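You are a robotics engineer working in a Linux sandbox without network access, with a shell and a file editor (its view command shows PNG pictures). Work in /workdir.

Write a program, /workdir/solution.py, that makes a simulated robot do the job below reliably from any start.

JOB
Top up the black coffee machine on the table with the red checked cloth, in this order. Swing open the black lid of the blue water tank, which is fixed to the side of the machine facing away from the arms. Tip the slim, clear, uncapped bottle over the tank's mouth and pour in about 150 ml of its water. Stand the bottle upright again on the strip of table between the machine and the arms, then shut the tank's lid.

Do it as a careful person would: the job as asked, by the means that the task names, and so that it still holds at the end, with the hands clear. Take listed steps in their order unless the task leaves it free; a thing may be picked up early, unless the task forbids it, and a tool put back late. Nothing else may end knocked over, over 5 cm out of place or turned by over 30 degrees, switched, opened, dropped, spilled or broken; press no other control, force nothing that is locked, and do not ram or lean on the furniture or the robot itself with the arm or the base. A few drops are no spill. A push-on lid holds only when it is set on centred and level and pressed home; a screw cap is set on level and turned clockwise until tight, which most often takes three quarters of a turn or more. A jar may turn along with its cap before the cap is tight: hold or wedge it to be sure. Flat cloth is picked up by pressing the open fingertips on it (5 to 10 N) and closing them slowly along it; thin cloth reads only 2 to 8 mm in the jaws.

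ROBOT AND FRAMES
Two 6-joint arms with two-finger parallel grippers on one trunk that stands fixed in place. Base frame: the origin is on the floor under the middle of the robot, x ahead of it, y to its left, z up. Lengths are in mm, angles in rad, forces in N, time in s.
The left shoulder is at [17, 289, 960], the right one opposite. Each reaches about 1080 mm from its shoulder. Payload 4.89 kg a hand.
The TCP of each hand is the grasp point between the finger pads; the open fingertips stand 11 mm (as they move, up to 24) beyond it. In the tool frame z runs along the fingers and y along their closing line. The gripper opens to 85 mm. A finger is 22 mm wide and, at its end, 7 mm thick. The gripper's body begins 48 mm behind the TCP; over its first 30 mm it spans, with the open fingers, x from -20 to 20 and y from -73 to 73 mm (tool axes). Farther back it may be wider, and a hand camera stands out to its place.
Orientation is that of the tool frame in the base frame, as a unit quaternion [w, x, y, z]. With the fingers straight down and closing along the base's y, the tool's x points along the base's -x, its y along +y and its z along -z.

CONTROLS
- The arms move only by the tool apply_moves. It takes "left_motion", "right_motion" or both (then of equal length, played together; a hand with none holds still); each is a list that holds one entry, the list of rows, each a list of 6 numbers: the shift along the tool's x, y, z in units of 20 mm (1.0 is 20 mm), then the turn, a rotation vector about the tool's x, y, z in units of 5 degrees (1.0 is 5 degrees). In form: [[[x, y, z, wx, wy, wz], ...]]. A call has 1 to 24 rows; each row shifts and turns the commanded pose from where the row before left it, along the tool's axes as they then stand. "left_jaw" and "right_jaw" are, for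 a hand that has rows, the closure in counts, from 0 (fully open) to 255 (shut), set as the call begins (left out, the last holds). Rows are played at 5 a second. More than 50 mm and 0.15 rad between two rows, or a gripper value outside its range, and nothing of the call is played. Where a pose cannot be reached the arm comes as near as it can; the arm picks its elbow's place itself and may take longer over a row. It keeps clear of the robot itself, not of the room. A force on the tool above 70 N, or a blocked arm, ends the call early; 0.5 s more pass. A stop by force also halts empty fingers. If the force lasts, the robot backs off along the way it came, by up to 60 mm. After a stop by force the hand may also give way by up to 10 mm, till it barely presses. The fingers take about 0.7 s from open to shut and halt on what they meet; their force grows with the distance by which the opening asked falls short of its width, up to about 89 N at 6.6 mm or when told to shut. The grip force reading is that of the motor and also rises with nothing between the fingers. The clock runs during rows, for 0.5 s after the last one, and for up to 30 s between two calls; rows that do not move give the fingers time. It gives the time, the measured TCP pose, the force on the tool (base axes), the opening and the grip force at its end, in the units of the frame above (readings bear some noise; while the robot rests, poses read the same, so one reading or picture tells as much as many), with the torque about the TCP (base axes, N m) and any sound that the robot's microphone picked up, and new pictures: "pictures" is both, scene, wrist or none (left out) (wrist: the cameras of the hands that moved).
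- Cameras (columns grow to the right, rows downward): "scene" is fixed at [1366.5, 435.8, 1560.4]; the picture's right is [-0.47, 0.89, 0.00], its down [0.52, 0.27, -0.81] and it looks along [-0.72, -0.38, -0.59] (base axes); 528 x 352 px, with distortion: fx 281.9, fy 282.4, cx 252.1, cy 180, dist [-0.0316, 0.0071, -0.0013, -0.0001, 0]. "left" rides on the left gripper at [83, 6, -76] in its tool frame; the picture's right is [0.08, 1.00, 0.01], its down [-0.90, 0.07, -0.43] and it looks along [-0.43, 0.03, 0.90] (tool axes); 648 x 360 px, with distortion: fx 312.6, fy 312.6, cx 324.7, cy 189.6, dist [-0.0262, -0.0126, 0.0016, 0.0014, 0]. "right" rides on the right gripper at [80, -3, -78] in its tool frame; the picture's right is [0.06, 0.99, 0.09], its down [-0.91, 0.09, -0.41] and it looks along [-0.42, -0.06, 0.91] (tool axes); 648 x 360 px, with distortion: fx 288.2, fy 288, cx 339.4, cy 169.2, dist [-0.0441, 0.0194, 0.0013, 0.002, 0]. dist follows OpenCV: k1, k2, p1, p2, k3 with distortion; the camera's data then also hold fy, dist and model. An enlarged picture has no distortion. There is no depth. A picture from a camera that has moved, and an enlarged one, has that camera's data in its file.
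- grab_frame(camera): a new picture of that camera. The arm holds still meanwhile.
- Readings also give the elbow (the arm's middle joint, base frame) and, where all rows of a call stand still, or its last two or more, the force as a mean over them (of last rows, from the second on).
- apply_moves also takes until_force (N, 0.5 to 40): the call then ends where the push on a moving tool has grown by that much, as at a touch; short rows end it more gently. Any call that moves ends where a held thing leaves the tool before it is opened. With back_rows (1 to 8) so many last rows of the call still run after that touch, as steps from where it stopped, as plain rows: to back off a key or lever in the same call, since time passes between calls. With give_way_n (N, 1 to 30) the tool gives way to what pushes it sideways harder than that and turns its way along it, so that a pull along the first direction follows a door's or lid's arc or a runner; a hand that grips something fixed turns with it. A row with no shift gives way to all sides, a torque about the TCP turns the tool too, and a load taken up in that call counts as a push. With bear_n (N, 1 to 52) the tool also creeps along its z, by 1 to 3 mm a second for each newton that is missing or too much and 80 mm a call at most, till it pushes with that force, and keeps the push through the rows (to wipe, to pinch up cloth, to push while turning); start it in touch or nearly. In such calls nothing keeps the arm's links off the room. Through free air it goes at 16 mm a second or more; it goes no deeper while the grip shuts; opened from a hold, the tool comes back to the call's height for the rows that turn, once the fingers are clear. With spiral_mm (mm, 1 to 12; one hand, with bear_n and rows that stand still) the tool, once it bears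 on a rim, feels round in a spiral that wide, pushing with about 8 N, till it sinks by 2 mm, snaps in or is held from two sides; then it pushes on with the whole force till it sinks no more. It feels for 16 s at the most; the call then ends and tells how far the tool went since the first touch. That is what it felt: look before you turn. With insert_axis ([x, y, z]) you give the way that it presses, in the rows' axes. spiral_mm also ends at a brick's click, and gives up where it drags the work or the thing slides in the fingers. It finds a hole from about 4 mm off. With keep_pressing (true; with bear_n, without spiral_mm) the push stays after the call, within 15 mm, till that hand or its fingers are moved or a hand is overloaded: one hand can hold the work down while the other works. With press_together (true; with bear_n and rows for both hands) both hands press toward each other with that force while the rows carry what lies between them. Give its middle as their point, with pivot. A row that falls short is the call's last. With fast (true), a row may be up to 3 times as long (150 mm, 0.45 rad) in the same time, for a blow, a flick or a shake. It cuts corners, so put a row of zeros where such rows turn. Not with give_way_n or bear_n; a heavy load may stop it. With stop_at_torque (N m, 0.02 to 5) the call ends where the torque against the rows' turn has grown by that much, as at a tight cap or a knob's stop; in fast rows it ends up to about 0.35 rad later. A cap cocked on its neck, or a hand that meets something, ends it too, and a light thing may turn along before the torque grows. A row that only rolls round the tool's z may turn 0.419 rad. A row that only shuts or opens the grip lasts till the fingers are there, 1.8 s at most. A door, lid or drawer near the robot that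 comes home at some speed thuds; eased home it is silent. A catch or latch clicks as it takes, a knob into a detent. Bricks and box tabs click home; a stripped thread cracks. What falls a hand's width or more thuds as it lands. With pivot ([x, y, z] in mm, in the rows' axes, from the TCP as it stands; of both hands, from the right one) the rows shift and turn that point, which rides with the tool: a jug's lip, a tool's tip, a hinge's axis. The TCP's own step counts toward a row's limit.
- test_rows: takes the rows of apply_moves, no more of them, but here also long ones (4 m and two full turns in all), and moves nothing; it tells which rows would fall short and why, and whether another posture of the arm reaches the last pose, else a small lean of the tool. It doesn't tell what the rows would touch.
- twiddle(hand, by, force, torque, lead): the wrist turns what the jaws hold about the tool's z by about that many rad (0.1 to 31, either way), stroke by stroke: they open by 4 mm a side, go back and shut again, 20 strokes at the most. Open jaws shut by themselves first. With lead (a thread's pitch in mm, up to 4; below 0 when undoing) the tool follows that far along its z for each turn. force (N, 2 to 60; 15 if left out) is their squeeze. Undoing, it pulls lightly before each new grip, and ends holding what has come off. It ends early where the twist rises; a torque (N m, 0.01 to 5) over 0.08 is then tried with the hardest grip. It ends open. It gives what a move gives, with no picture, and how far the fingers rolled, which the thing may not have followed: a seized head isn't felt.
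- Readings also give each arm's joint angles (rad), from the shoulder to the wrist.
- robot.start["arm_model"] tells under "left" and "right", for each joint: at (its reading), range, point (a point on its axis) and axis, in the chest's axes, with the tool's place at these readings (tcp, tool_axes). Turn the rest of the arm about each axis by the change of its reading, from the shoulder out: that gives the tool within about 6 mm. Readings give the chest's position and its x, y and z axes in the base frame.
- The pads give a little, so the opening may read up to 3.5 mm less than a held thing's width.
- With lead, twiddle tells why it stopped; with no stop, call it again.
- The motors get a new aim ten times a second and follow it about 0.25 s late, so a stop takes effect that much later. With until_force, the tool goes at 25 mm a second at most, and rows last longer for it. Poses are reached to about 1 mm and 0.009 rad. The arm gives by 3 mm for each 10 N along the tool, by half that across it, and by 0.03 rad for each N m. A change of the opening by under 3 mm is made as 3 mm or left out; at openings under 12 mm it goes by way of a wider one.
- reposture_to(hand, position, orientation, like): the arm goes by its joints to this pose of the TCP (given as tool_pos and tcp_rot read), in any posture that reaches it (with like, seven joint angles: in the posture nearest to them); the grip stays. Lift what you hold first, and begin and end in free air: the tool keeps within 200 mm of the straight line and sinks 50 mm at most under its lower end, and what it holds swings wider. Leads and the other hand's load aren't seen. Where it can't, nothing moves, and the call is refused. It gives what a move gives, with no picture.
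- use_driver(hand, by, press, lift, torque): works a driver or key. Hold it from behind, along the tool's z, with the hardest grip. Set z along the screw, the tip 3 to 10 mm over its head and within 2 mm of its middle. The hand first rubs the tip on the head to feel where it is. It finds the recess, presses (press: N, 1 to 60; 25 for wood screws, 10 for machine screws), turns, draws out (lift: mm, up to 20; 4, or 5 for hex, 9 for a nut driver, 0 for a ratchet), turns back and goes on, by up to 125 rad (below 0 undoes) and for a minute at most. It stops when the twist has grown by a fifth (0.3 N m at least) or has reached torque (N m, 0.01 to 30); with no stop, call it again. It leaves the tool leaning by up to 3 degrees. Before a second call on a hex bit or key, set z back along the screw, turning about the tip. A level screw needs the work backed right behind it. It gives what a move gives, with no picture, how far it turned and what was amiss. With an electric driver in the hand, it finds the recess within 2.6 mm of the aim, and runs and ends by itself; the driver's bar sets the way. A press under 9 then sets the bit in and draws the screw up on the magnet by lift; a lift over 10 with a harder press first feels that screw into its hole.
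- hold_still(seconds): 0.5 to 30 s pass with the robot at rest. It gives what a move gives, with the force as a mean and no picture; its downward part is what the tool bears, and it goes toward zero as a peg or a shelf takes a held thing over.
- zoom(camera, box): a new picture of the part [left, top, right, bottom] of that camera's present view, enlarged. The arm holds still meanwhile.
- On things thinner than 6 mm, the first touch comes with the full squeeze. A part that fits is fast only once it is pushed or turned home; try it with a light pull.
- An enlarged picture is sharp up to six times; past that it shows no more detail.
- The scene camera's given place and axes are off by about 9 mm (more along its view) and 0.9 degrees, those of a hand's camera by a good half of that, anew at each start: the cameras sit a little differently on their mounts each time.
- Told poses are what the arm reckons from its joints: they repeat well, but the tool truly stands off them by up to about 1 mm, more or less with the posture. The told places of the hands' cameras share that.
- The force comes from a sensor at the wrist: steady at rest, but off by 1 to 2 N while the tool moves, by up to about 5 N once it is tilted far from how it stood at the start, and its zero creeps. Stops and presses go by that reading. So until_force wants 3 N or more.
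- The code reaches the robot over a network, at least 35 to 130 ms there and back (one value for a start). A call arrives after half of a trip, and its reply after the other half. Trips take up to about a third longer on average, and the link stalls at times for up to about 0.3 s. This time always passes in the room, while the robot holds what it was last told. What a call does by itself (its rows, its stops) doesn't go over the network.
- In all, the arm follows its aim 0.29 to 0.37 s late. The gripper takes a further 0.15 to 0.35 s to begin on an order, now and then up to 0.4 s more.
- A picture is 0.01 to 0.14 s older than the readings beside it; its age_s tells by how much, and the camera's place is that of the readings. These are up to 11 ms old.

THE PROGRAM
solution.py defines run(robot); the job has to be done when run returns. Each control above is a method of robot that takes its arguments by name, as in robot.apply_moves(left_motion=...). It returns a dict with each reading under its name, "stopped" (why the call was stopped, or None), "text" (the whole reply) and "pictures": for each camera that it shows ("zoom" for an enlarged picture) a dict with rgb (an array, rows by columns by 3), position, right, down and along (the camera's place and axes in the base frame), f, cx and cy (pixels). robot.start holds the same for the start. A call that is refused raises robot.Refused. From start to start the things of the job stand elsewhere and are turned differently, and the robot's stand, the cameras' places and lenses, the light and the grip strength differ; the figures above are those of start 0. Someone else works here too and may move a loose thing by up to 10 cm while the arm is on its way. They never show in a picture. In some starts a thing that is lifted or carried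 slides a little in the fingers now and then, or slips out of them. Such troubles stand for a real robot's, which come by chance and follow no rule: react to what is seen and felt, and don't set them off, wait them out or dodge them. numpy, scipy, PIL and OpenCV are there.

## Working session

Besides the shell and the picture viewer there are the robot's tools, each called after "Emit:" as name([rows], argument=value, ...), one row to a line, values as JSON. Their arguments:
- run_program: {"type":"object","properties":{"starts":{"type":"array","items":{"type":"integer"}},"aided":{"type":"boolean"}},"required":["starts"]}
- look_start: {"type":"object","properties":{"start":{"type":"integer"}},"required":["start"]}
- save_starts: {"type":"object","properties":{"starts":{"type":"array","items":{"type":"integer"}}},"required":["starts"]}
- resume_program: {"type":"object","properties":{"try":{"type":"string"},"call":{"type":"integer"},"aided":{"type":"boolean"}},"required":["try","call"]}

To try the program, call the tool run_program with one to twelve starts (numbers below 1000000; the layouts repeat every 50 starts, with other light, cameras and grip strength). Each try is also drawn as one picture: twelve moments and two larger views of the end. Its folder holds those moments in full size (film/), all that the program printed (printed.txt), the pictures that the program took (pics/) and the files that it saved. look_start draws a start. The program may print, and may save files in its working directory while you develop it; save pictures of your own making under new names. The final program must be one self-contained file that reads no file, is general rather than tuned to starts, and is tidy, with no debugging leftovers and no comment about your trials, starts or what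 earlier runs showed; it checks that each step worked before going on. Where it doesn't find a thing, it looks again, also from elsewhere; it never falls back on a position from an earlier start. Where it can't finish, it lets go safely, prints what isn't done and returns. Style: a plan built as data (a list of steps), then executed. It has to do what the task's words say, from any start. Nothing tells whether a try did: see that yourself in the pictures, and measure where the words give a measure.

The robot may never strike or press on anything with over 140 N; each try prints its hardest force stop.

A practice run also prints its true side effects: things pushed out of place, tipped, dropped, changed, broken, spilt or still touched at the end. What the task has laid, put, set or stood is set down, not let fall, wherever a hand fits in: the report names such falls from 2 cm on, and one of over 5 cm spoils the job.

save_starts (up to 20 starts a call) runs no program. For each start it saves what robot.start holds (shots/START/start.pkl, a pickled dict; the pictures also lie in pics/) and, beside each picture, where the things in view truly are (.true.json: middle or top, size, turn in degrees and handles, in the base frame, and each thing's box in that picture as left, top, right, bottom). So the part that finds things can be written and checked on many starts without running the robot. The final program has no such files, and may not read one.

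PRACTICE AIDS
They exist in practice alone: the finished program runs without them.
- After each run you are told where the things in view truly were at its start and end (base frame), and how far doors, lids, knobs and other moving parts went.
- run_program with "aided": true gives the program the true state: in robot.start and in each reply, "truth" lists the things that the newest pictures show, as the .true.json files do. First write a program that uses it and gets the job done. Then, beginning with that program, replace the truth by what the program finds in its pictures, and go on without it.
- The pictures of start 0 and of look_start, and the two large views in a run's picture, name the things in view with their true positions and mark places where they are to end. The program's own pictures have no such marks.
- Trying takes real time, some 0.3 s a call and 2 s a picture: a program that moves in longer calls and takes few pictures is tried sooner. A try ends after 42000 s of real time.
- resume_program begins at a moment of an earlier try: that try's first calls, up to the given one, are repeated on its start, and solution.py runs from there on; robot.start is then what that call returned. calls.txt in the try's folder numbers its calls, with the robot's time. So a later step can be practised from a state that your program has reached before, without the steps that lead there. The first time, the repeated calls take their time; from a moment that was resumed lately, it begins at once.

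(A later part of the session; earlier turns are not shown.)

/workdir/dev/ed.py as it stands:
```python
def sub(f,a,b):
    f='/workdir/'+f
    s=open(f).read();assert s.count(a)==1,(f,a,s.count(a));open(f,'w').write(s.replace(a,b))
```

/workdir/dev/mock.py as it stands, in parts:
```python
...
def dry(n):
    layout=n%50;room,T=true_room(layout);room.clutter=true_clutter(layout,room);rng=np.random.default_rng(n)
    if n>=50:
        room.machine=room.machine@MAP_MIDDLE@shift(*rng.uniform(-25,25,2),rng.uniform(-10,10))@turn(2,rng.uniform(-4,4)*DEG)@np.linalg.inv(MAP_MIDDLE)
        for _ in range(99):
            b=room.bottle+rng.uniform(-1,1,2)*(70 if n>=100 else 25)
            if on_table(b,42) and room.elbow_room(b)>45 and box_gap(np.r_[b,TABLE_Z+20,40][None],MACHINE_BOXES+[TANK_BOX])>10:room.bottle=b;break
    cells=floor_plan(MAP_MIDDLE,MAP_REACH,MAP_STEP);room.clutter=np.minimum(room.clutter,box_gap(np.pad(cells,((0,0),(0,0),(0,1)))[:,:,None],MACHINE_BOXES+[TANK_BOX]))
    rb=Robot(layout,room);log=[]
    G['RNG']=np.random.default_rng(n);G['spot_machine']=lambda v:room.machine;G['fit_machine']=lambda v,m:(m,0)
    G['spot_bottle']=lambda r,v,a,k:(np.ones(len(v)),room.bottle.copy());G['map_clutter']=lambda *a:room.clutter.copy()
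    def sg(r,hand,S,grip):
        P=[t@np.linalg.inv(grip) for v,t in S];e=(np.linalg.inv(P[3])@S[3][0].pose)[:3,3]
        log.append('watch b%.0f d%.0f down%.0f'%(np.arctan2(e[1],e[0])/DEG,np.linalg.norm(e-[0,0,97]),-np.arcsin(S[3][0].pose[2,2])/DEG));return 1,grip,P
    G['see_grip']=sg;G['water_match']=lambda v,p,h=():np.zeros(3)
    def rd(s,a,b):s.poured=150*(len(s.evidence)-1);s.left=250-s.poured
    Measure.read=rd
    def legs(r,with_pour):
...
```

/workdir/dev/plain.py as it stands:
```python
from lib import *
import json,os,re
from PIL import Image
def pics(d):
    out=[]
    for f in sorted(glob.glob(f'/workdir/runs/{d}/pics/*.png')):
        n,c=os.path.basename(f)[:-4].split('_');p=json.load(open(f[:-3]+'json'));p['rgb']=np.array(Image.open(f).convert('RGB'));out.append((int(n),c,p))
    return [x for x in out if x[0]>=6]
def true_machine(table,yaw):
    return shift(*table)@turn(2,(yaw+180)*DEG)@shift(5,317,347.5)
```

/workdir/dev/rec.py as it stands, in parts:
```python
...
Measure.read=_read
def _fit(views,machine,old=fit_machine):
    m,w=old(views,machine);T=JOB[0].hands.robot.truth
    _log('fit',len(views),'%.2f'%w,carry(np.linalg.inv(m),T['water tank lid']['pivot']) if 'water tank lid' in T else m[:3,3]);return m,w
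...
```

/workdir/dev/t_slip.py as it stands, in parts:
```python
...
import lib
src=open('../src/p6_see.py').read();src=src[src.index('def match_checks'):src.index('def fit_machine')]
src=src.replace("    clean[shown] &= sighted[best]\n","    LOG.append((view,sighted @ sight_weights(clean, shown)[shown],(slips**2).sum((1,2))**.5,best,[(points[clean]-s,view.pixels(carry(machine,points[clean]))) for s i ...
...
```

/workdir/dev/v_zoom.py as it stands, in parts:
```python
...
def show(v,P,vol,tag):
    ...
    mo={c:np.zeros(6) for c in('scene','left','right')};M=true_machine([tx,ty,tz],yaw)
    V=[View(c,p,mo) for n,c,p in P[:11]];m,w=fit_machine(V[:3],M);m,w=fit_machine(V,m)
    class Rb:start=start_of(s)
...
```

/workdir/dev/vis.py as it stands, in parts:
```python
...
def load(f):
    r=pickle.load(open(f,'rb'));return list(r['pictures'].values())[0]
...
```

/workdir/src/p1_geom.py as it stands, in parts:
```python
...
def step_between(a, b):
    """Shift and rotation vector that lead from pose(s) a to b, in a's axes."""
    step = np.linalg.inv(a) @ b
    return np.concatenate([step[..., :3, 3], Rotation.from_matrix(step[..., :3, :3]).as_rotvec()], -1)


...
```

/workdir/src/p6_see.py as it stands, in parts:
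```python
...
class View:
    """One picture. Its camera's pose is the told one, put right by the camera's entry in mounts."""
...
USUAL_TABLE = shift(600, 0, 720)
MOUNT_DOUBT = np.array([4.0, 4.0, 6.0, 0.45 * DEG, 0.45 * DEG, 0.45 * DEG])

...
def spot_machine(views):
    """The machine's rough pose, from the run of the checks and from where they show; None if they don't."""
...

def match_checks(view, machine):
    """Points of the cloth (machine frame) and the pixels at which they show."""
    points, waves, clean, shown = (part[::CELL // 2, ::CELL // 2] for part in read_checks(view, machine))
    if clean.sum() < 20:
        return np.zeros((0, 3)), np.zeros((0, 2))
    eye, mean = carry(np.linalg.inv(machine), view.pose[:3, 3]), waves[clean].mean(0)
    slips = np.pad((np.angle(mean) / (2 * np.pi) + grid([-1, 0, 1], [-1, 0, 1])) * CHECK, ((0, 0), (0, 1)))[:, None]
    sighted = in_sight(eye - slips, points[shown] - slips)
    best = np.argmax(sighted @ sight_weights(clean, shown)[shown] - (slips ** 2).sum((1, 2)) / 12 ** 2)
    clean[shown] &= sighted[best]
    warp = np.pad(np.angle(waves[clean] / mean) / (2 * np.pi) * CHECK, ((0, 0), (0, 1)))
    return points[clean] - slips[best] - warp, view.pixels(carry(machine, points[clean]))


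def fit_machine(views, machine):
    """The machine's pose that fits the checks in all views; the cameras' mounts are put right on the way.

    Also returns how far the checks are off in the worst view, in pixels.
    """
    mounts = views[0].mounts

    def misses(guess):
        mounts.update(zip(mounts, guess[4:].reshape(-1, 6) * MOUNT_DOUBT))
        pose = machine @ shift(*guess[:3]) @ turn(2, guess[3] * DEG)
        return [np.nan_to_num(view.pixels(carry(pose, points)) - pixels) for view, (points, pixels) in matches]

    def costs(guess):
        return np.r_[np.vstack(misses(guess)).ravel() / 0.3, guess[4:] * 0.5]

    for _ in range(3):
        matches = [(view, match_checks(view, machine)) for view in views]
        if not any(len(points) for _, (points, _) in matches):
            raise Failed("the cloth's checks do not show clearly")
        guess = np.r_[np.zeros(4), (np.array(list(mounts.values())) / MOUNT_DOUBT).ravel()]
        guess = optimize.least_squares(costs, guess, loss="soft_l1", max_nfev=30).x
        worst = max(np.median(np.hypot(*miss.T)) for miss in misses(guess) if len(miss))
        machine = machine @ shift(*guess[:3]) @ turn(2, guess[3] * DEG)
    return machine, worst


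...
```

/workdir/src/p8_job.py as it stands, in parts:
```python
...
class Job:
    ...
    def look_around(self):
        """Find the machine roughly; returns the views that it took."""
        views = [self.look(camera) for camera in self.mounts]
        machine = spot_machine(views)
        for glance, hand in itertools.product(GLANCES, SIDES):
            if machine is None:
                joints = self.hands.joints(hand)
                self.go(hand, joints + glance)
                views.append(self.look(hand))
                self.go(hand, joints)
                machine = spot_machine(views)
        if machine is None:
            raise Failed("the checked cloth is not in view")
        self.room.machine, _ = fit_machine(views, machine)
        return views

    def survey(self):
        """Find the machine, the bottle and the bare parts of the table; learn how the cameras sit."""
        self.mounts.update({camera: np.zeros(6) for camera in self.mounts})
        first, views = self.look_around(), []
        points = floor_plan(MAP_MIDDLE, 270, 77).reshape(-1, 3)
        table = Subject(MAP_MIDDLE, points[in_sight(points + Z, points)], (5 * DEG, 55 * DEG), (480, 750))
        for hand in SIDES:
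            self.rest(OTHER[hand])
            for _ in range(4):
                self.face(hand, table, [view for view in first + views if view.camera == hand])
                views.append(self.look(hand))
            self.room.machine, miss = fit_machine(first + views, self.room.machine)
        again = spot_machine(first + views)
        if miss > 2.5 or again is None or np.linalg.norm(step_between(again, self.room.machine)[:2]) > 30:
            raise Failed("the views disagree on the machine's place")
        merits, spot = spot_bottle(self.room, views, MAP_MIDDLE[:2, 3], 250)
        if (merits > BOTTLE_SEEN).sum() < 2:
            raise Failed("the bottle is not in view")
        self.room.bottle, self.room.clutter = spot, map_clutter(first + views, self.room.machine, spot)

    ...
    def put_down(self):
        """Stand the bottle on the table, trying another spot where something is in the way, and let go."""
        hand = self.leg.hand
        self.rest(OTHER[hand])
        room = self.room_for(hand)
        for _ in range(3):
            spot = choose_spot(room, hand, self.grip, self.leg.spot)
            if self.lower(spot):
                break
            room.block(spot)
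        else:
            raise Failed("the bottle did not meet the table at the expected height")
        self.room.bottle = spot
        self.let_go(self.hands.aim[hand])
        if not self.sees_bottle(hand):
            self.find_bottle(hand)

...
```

```bash
cd /workdir/dev && export OMP_NUM_THREADS=1 OPENBLAS_NUM_THREADS=1 && python - <<'E'
import pickle,numpy as np
np.set_printoptions(linewidth=200,suppress=True)
A=pickle.load(open('/tmp/p1.pk','rb'))+pickle.load(open('/tmp/p2.pk','rb'))
for d,k,it,v,sc,dist,best,right in A:
    s=sc-(dist/12)**2;m=s[right]-np.delete(s,right).max()
    if it==0 and (m<10 or dist[right]>24):print(d,k,v,'m%.0f'%m,best,right,sc.round().astype(int),dist.round().astype(int))
E
cat > t_again.py <<'E'
from plain import *
for d in sys.argv[1:]:
    d=d.split('runs/')[-1];P=pics(d);k=min(i for i,x in enumerate(P) if x[1]=='scene');P=P[k:k+11]
    mo={c:np.zeros(6) for c in('scene','left','right')};V=[View(c,p,mo) for n,c,p in P]
    m0=spot_machine(V[:3]);m1,w1=fit_machine(V[:3],m0);m2,w2=fit_machine(V[:7],m1);m,w=fit_machine(V,m2)
    f=lambda x:'%4.0f%4.0f%4.0f |'%tuple(step_between(m,x)[:3])
    print(d[9:].rjust(3),f(m0),f(m1),f(m2),f(spot_machine(V)),'%.1f'%w,*['%.1f'%np.abs(x/MOUNT_DOUBT).max() for x in mo.values()],flush=True)
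E
(timeout 560 python t_again.py ../runs/025_* ../runs/026_start3[0-4] ../runs/019_start2{01,02,04,07,13,16} > /tmp/p1.txt 2>&1 & timeout 560 python t_again.py ../runs/020_* ../runs/026_start3[5-9] ../runs/019_start2{17,19,20,25,28,29} > /tmp/p2.txt 2>&1; wait); paste /tmp/p1.txt /tmp/p2.txt
```

```text
025_start401 3 0 m2 1 1 [104 176 146  98 171 118  64 128  74] [51 26 42 46 15 36 69 53 63]
025_start401 7 0 m3 4 4 [ 42 117 103 103 188 148 107 196 126] [55 39 55 38  0 39 55 40 55]
025_start401 11 0 m3 4 4 [ 42 117 103 103 188 148 108 196 126] [55 39 55 38  0 39 55 40 55]
025_start411 3 0 m41 4 4 [ 56 104  87  74 143  95  46 102  48] [63 61 80 29 25 58 30 26 59]
025_start416 7 6 m10 4 4 [ 77 105  67  72 104  52   7  37   0] [54 41 58 35  4 42 52 39 57]
026_start30 3 1 m41 1 1 [ 61 105  72  18  60  27 -16  12 -13] [47 26 45 42 14 40 67 53 65]
026_start30 3 2 m42 1 1 [ 80 135  88  42  86  42   2  26  -4] [52 34 51 39  6 38 60 45 59]
026_start30 11 7 m10 4 4 [118 104  42 136 139  78 120 110  54] [56 45 63 33  8 44 47 35 56]
026_start30 11 9 m20 1 1 [129 175 158 110 140 106 112 128  90] [58 27 32 57 24 29 79 59 62]
026_start33 3 1 m3 5 5 [ 76 103 104 128 166 172  96 127 126] [62 35 40 54 17 25 71 50 53]
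019_start201 3 0 m41 1 1 [132 201 144  94 156  91  51  98  37] [58 31 38 53 17 28 72 53 57]
019_start202 7 6 m8 4 4 [ 92  82  57 168 165 122  44  58  28] [54 37 52 40  3 37 58 42 56]
019_start204 3 0 m36 2 2 [ 40  82 118   1  40  77 -38  -6  14] [61 28 28 61 27 27 82 61 61]
020_start220 3 0 m11 5 5 [ 68 116 158 100 159 204  80 146 194] [63 59 78 30 23 56 32 26 57]
020_start311 3 0 m9 4 4 [120 156  84 166 194 122 168 196 127] [58 40 52 43  4 34 58 40 52]
020_start326 3 0 m9 1 1 [ 90 128  91  64 116  66  18  72  16] [49 25 43 44 15 38 68 54 65]
026_start35 7 5 m-1 1 4 [ 97 110  67  76 100  45  34  64  10] [52 36 54 37  4 40 56 43 59]
026_start35 11 5 m-28 4 7 [ 94  86  57 108 111  70  78  91  48] [55 44 62 34  7 44 48 35 56]
026_start35 11 7 m1 1 1 [206 200 124 156 156  86  90  90  31] [41 24 50 37 17 47 65 56 71]
026_start35 11 8 m21 1 1 [182 222 140 157 195 122 102 140  78] [48 30 49 39 10 40 62 49 63]
026_start39 3 0 m8 4 4 [-4 25 28 12 55 29 14 48  8] [67 59 73 38 20 48 38 21 49]
019_start220 3 0 m22 5 5 [ 68 114 156  98 156 203  78 142 192] [45 40 65 25 14 53 48 44 67]
314   -0   6  19 |    4  -3   3 |   -0  -0  -0 |   -0  -2   0 | 0.2 2.2 1.0 1.8	220    3 -13   1 |   -6   3  -0 |   -1  -0  -0 |    3  -6   1 | 0.3 2.8 1.3 1.1
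328    1  -1  -3 |   -0  -4   4 |    0   1  -1 |   -1   0   0 | 0.4 1.4 0.9 1.0	301   -5   4   2 |   -4   0   0 |    1  -1  -0 |   -5  -0   0 | 1.7 1.6 1.3 1.2
401   -2   1  -6 |    2   3   0 |   -0   1  -1 |   -4   3  -1 | 0.9 0.5 1.7 1.5	303  -18   3  -2 |   -9   2  -2 |    0  -0  -0 |   -4   2  -1 | 0.4 1.7 1.7 1.5
405    4  -5  -6 |    1   2   2 |   -0  -0   0 |    5   3   0 | 0.2 2.0 2.1 1.5	309   -3  -1   3 |   -1  -3   3 |    0  -0  -1 |   -5   2   3 | 0.3 2.7 1.2 1.0
411   -2  -2   5 |   -3   1  -1 |   -0  -0   1 |    1  -5  -2 | 0.3 1.8 1.2 1.1	311   -2  -6  -5 |    1   3  -3 |    0  -0  -1 |   -1  -2  -5 | 0.3 0.8 1.6 2.0
413   -7  -6  12 |   -3   1   4 |   -1   1  -1 |   -7  10  -2 | 0.4 2.0 0.8 1.4	313   -6   4   5 |   -6  -1   0 |   -2  -1   1 |   -4   9   8 | 1.5 2.8 1.1 1.2
416    1   3 -27 |   10   2   5 |    0   0  -1 |   -1   2  -1 | 0.5 3.0 1.8 1.8	314   -1   6  19 |    4  -3   3 |    0  -0  -0 |    0  -2  -0 | 0.2 2.1 0.9 1.9
420    5   6   9 |    6  -6  -2 |    0   0   0 |    3  -1  -7 | 0.4 2.3 1.4 1.0	319    1  -5  -2 |    3  -4   4 |   -0  -0   0 |    1  -5   0 | 0.2 2.7 0.9 1.7
422    5   5   2 |    2   2   1 |   -0  -0   0 |    1   4   0 | 0.3 2.2 1.3 0.6	322    3  10 -25 |    4   3  -1 |   -0   0  -1 |    2   5   1 | 0.3 2.4 2.1 0.8
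423   -0   6  19 |    2   2  10 |   -0  -1   1 |    1   3  -3 | 0.5 2.5 2.7 2.6	325   -2   3   2 |   -4   2  -0 |   -1  -0   0 |    0   4   2 | 0.3 1.4 1.2 1.1
425    0  13   9 |   -1   4  -4 |   -0  -0   0 |   -1   3  -5 | 0.3 2.6 1.4 1.6	326    0  -1  13 |   -6   3  -8 |    0   0   0 |   -3   3  -7 | 0.2 6.0 1.8 0.9
426    1   4  -3 |    1   2  -5 |    1  -1   1 |   -2   4  -4 | 0.4 1.7 1.3 1.1	328    1 -13  -3 |   -0  -4   4 |   -0   0  -0 |    0   1   2 | 0.3 1.6 0.7 1.0
 30   -6   8  16 |   -1   1  -5 |    1   0  -0 |   -5   3  -1 | 0.7 2.3 1.3 2.3	 35    1  -5  13 |   -1   0  -0 |   -2   5 -23 |   -3   2  -1 | 13.9 1.2 1.9 1.8
 31   -5  -2   4 |    1   2   1 |   -1   0   0 |   -1  -1   1 | 0.3 2.0 1.0 1.7	 36    7   3 -14 |    7   4  -6 |   -0   0  -1 |   -2   9  -3 | 0.6 2.6 1.0 1.7
 32   -1   8  14 |    4   2   5 |   -0   1   0 |    6   7  -2 | 0.7 2.4 0.6 1.2	 37   17  18  -1 |    7   3  -2 |    0  -0   1 |   -2   1  -3 | 0.3 2.0 2.0 0.9
 33    6 -10  -4 |   -1  -2  -1 |    0   1  -0 |   -3   3   2 | 0.5 2.2 1.2 1.5	 38   -2   8  -5 |    3   2   3 |   -0  -0  -0 |    1  10  -1 | 0.2 0.9 1.6 1.1
 34    5  -6 -13 |    1   6  -2 |   -0  -0   1 |    2   0  -3 | 0.4 1.4 1.2 2.3	 39   -6   3   5 |   -1   2   0 |   -1   1   1 |   12   0  -1 | 0.6 2.4 1.6 0.6
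201   -4  -7  16 |    0   1   7 |   -0   0  -0 |   -6   6   3 | 0.2 3.0 2.6 1.3	217   -5  -4  -2 |   -6   1   2 |    0  -0   0 |   -4  -2   2 | 0.2 3.0 1.0 1.9
202   -8   1  -1 |   -2  -0  -0 |    0   0   0 |   -7   0   4 | 0.4 0.8 0.6 1.3	219    2   1  18 |   -0   3   3 |    0  -1   0 |    5   7  -4 | 0.6 2.1 1.0 1.4
204    9  -6  15 |    2  -5   5 |    0   1  -0 |    6   3  -3 | 0.5 1.3 1.7 2.7	220  -16 -13   1 |   -6   3  -0 |   -0  -0  -1 |    4  -7   1 | 0.5 2.8 1.3 1.1
207    3 -12  15 |   -4  -3   5 |    0  -0  -0 |   -5   6   4 | 0.3 2.4 1.8 1.2	225   -1   8  10 |   -6   3  -4 |    0   0  -1 |    1   3   1 | 0.3 3.1 1.7 1.5
213    0  12   0 |    1   4  -0 |    0   2  -2 |   -7  -1   3 | 0.9 1.8 1.4 1.2	228   18 -11 -20 |   -3   3  -4 |   -0   0   0 |   -0   1  -4 | 0.4 2.7 1.1 1.5
216   -1   4   1 |    3  -2  -2 |    0  -1   0 |    4   7   0 | 0.6 2.5 1.3 1.2	229    6 -10   1 |    3   5   0 |   -0   1  -1 |    1   3   2 | 0.5 1.1 1.7 1.1
```

```bash
cd /workdir/dev && export OMP_NUM_THREADS=1 OPENBLAS_NUM_THREADS=1 && cp ../solution.py /tmp/solution_026.py && python - <<'E'
from ed import sub
f='src/p6_see.py'
sub(f,'''def match_checks(view, machine):
    """Points of the cloth (machine frame) and the pixels at which they show."""''','''def match_checks(view, machine, doubt):
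    """Points of the cloth (machine frame) and the pixels at which they show; doubt is how far off they may lie."""''')
sub(f,"/ 12 ** 2)","/ doubt ** 2)")
sub(f,"def fit_machine(views, machine):","def fit_machine(views, machine, first_doubt=FINE_DOUBT):")
sub(f,"""    for _ in range(3):
        matches = [(view, match_checks(view, machine)) for view in views]""","""    for doubt in first_doubt, FINE_DOUBT, FINE_DOUBT:
        matches = [(view, match_checks(view, machine, doubt)) for view in views]""")
sub(f,"MOUNT_DOUBT = ","ROUGH_DOUBT, FINE_DOUBT = 12.0, 6.5\nMOUNT_DOUBT = ")
f='src/p8_job.py'
sub(f,"fit_machine(views, machine)","fit_machine(views, machine, ROUGH_DOUBT)")
sub(f,"""        if miss > 2.5 or again is None or np.linalg.norm(step_between(again, self.room.machine)[:2]) > 30:""","""        if miss > 2.5 or again is None or np.linalg.norm(step_between(again, self.room.machine)[:2]) > 2 * ROUGH_DOUBT:""")
sub('dev/t_again.py',"fit_machine(V[:3],m0)","fit_machine(V[:3],m0,ROUGH_DOUBT)")
sub('dev/mock.py',"lambda v,m:(m,0)","lambda v,m,d=0:(m,0)")
sub('dev/rec.py',"def _fit(views,machine,old=fit_machine):\n    m,w=old(views,machine)","def _fit(views,machine,*a,old=fit_machine):\n    m,w=old(views,machine,*a)")
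for g in 'v_plain','v_zoom':sub(f'dev/{g}.py',"fit_machine(V[:3],M)","fit_machine(V[:3],M,12)")
E
awk 'length>120{print FILENAME": "FNR}' ../src/*.py
(timeout 560 python t_again.py ../runs/025_* ../runs/026_start3[0-4] ../runs/019_start2{01,02,04,07,13,16} > /tmp/p1.txt 2>&1 & timeout 560 python t_again.py ../runs/020_* ../runs/026_start3[5-9] ../runs/019_start2{17,19,20,25,28,29} > /tmp/p2.txt 2>&1; wait); paste /tmp/p1.txt /tmp/p2.txt
```

```text
314   -0   6  19 |    4  -3   3 |   -0  -0  -0 |   -0  -2   0 | 0.2 2.2 1.0 1.8	220    3 -13   1 |   -6   3  -0 |   -1  -0  -0 |    3  -6   1 | 0.3 2.8 1.3 1.1
328    1  -1  -3 |   -0  -4   4 |    0   1  -1 |   -1   0   0 | 0.4 1.4 0.9 1.0	301   -5   4   2 |   -4   0   0 |    1  -1  -0 |   -5  -0   0 | 1.7 1.6 1.3 1.2
401   -2   1  -6 |    2   3   0 |   -0   1  -1 |   -4   3  -1 | 0.9 0.5 1.7 1.5	303  -18   3  -2 |   -9   2  -2 |    0  -0  -0 |   -4   2  -1 | 0.4 1.7 1.7 1.5
405    4  -5  -6 |    1   2   2 |   -0  -0   0 |    5   3   0 | 0.2 2.0 2.1 1.5	309   -3  -1   3 |   -1  -3   3 |    0  -0  -1 |   -5   2   3 | 0.3 2.7 1.2 1.0
411   -2  -2   5 |   -3   1  -1 |   -0  -0   1 |    1  -5  -2 | 0.3 1.8 1.2 1.1	311   -2  -6  -5 |    1   3  -3 |    0  -0  -1 |   -1  -2  -5 | 0.3 0.8 1.6 2.0
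413   -7  -6  12 |   -3   1   4 |   -1   1  -1 |   -7  10  -2 | 0.4 2.0 0.8 1.4	313   -6   4   5 |   -6  -1   0 |   -2  -1   1 |   -4   9   8 | 1.5 2.8 1.1 1.2
416    1   3 -27 |   10   2   5 |    0   0  -1 |   -1   2  -1 | 0.5 3.0 1.8 1.8	314   -1   6  19 |    4  -3   3 |    0  -0  -0 |    0  -2  -0 | 0.2 2.1 0.9 1.9
420    5   6   9 |    6  -6  -2 |    0   0   0 |    3  -1  -7 | 0.4 2.3 1.4 1.0	319    1  -5  -2 |    3  -4   4 |   -0  -0   0 |    1  -5   0 | 0.2 2.7 0.9 1.7
422    5   5   2 |    2   2   1 |   -0  -0   0 |    1   4   0 | 0.3 2.2 1.3 0.6	322    3  10 -25 |    4   3  -1 |   -0   0  -1 |    2   5   1 | 0.3 2.4 2.1 0.8
423   -0   6  19 |    2   2  10 |   -0  -1   1 |    1   3  -3 | 0.5 2.5 2.7 2.6	325   -2   3   2 |   -4   2  -0 |   -1  -0   0 |    0   4   2 | 0.3 1.4 1.2 1.1
425    0  13   9 |   -1   4  -4 |   -0  -0   0 |   -1   3  -5 | 0.3 2.6 1.4 1.6	326    0  -1  13 |   -6   3  -8 |    0   0   0 |   -3   3  -7 | 0.2 6.0 1.8 0.9
426    1   4  -3 |    1   2  -5 |    1  -1   1 |   -2   4  -4 | 0.4 1.7 1.3 1.1	328    1 -13  -3 |   -0  -4   4 |   -0   0  -0 |    0   1   2 | 0.3 1.6 0.7 1.0
 30   -6   8  16 |   -1   1  -5 |    1   0  -0 |   -5   3  -1 | 0.7 2.3 1.3 2.3	 35    1  -5  12 |   -2   0  -1 |   -0   1  -1 |   -2   1  -2 | 0.9 1.3 2.1 1.7
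 31   -5  -2   4 |    1   2   1 |   -1   0   0 |   -1  -1   1 | 0.3 2.0 1.0 1.7	 36    7   3 -14 |    7   4  -6 |   -0   0  -1 |   -2   9  -3 | 0.6 2.6 1.0 1.7
 32   -1   8  14 |    4   2   5 |   -0   1   0 |    6   7  -2 | 0.7 2.4 0.6 1.2	 37   17  18  -1 |    7   3  -2 |    0  -0   1 |   -2   1  -3 | 0.3 2.0 2.0 0.9
 33    6 -10  -4 |   -1  -2  -1 |    0   1  -0 |   -3   3   2 | 0.5 2.2 1.2 1.5	 38   -2   8  -5 |    3   2   3 |   -0  -0  -0 |    1  10  -1 | 0.2 0.9 1.6 1.1
 34    5  -6 -13 |    1   6  -2 |   -0  -0   1 |    2   0  -3 | 0.4 1.4 1.2 2.3	 39   -6   3   5 |   -1   2   0 |   -1   1   1 |   12   0  -1 | 0.6 2.4 1.6 0.6
201   -4  -7  16 |    0   1   7 |   -0   0  -0 |   -6   6   3 | 0.2 3.0 2.6 1.3	217   -5  -4  -2 |   -6   1   2 |    0  -0   0 |   -4  -2   2 | 0.2 3.0 1.0 1.9
202   -8   1  -1 |   -2  -0  -0 |    0   0   0 |   -7   0   4 | 0.4 0.8 0.6 1.3	219    2   1  18 |   -0   3   3 |    0  -1   0 |    5   7  -4 | 0.6 2.1 1.0 1.4
204    9  -6  15 |    2  -5   5 |    0   1  -0 |    6   3  -3 | 0.5 1.3 1.7 2.7	220  -16 -13   1 |   -6   3  -0 |   -0  -0  -1 |    4  -7   1 | 0.5 2.8 1.3 1.1
207    3 -12  15 |   -4  -3   5 |    0  -0  -0 |   -5   6   4 | 0.3 2.4 1.8 1.2	225   -1   8  10 |   -6   3  -4 |    0   0  -1 |    1   3   1 | 0.3 3.1 1.7 1.5
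213    0  12   0 |    1   4  -0 |    0   2  -2 |   -7  -1   3 | 0.9 1.8 1.4 1.2	228   18 -11 -20 |   -3   3  -4 |   -0   0   0 |   -0   1  -4 | 0.4 2.7 1.1 1.5
216   -1   4   1 |    3  -2  -2 |    0  -1   0 |    4   7   0 | 0.6 2.5 1.3 1.2	229    6 -10   1 |    3   5   0 |   -0   1  -1 |    1   3   2 | 0.5 1.1 1.7 1.1
```

```bash
cd /workdir && grep -l "blocked" runs/0{17,19,20,25,26}*/printed.txt; cat src/p*.py > solution.py && python -B -c "import solution" && rm -rf src_bak5 && cp -r src src_bak5 && ls runs | sed -n 's/.*_start//p' | sort -n | uniq | tr '\n' ' '; export OMP_NUM_THREADS=1 OPENBLAS_NUM_THREADS=1; cd dev; (timeout 500 python mock.py 30 31 32 33 34 130 131 132 133 134 2>&1 | cut -c1-170) & (timeout 500 python mock.py 35 36 37 38 39 135 136 137 138 139 2>&1 | cut -c1-170); wait
```

```text
runs/017_start101/printed.txt
runs/017_start125/printed.txt
0 1 2 7 8 9 30 31 32 33 34 35 36 37 38 39 100 101 103 104 105 106 108 110 111 112 113 114 118 125 201 202 204 207 213 216 217 219 220 225 228 229 301 303 309 311 313 314 319 322 325 326 328 401 405 411 413 416 420 422 423 425 426 30 24s 1001 0.64 -1.54 l90/25d*[-176. -308.] tip 0.93 watch b157 d505 down34 0.60 -3.33 | ok 
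31 22s 884 -0.86 0.44 l75/19u*[-120. -317.] tip 0.85 watch b37 d373 down45 -0.70 0.47 | ok 
32 26s 898 0.04 0.57 l75/19u*[-195. -317.] tip 0.86 watch b40 d438 down41 -0.68 0.59 | ok 
33 26s 924 0.25 0.64 l75/19u*[-120. -317.] tip 0.87 watch b34 d340 down46 -0.61 0.57 | ok 
34 27s 907 0.30 0.66 l90/25d*[-170. -317.] tip 0.88 watch b36 d628 down36 -0.25 0.61 | ok 
130 24s 1022 0.63 -1.25 l90/25d*[-140. -314.] tip 0.92 watch b-153 d628 down2 0.66 -0.68 | ok 
131 21s 948 -1.05 0.52 l75/19u*[-120. -317.] tip 0.82 watch b33 d340 down30 -0.73 0.49 | ok 
132 20s 871 0.09 0.44 l75/13u*[-120. -317.] tip 0.85 watch b31 d340 down30 -0.69 0.48 | ok 
133 21s 867 0.30 0.63 l75/19u*[-129. -300.] tip 0.88 watch b34 d498 down37 -0.28 0.61 | ok 
134 24s 938 0.36 0.65 l90/25d*[-120. -317.] tip 0.86 watch b35 d516 down30 -0.22 0.66 | ok 
35 28s 932 0.21 0.50 l75/19u*[-120. -317.] tip 0.83 watch b32 d392 down31 -0.11 0.55 | ok 
36 21s 892 0.10 0.41 l75/13u*[-152. -308.] tip 0.84 watch b-24 d496 down-2 -0.60 0.51 | ok 
37 22s 878 -0.40 0.52 l75/19u*[-172. -313.] tip 0.86 watch b-32 d404 down-3 -0.66 0.57 | ok 
38 26s 841 0.41 0.62 l75/13u*[-170. -317.] tip 0.88 watch b33 d402 down14 -0.06 0.58 | ok 
39 43s 1026 -3.17 0.47 r105/25d*[-170. -317.] tip 0.80 watch b-33 d397 down25 -3.35 0.55 | ok 
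135 21s 912 0.49 0.43 l75/19u*[-159. -309.] tip 0.89 watch b37 d425 down35 0.02 0.51 | ok 
136 20s 836 0.16 0.56 l75/13u*[-120. -317.] tip 0.86 watch b36 d360 down44 -0.44 0.58 | ok 
137 22s 936 -0.18 0.48 l75/13u*[-177. -317.] tip 0.87 watch b31 d340 down28 -0.59 0.61 | ok 
138 21s 880 0.40 0.45 l75/19u*[-145. -317.] tip 0.87 watch b35 d533 down30 -0.18 0.57 | ok 
139 35s 1039 -3.17 0.53 r90/25d*[-127. -326.] tip 0.82 watch b-34 d475 down12 -3.32 0.52 | ok 
```

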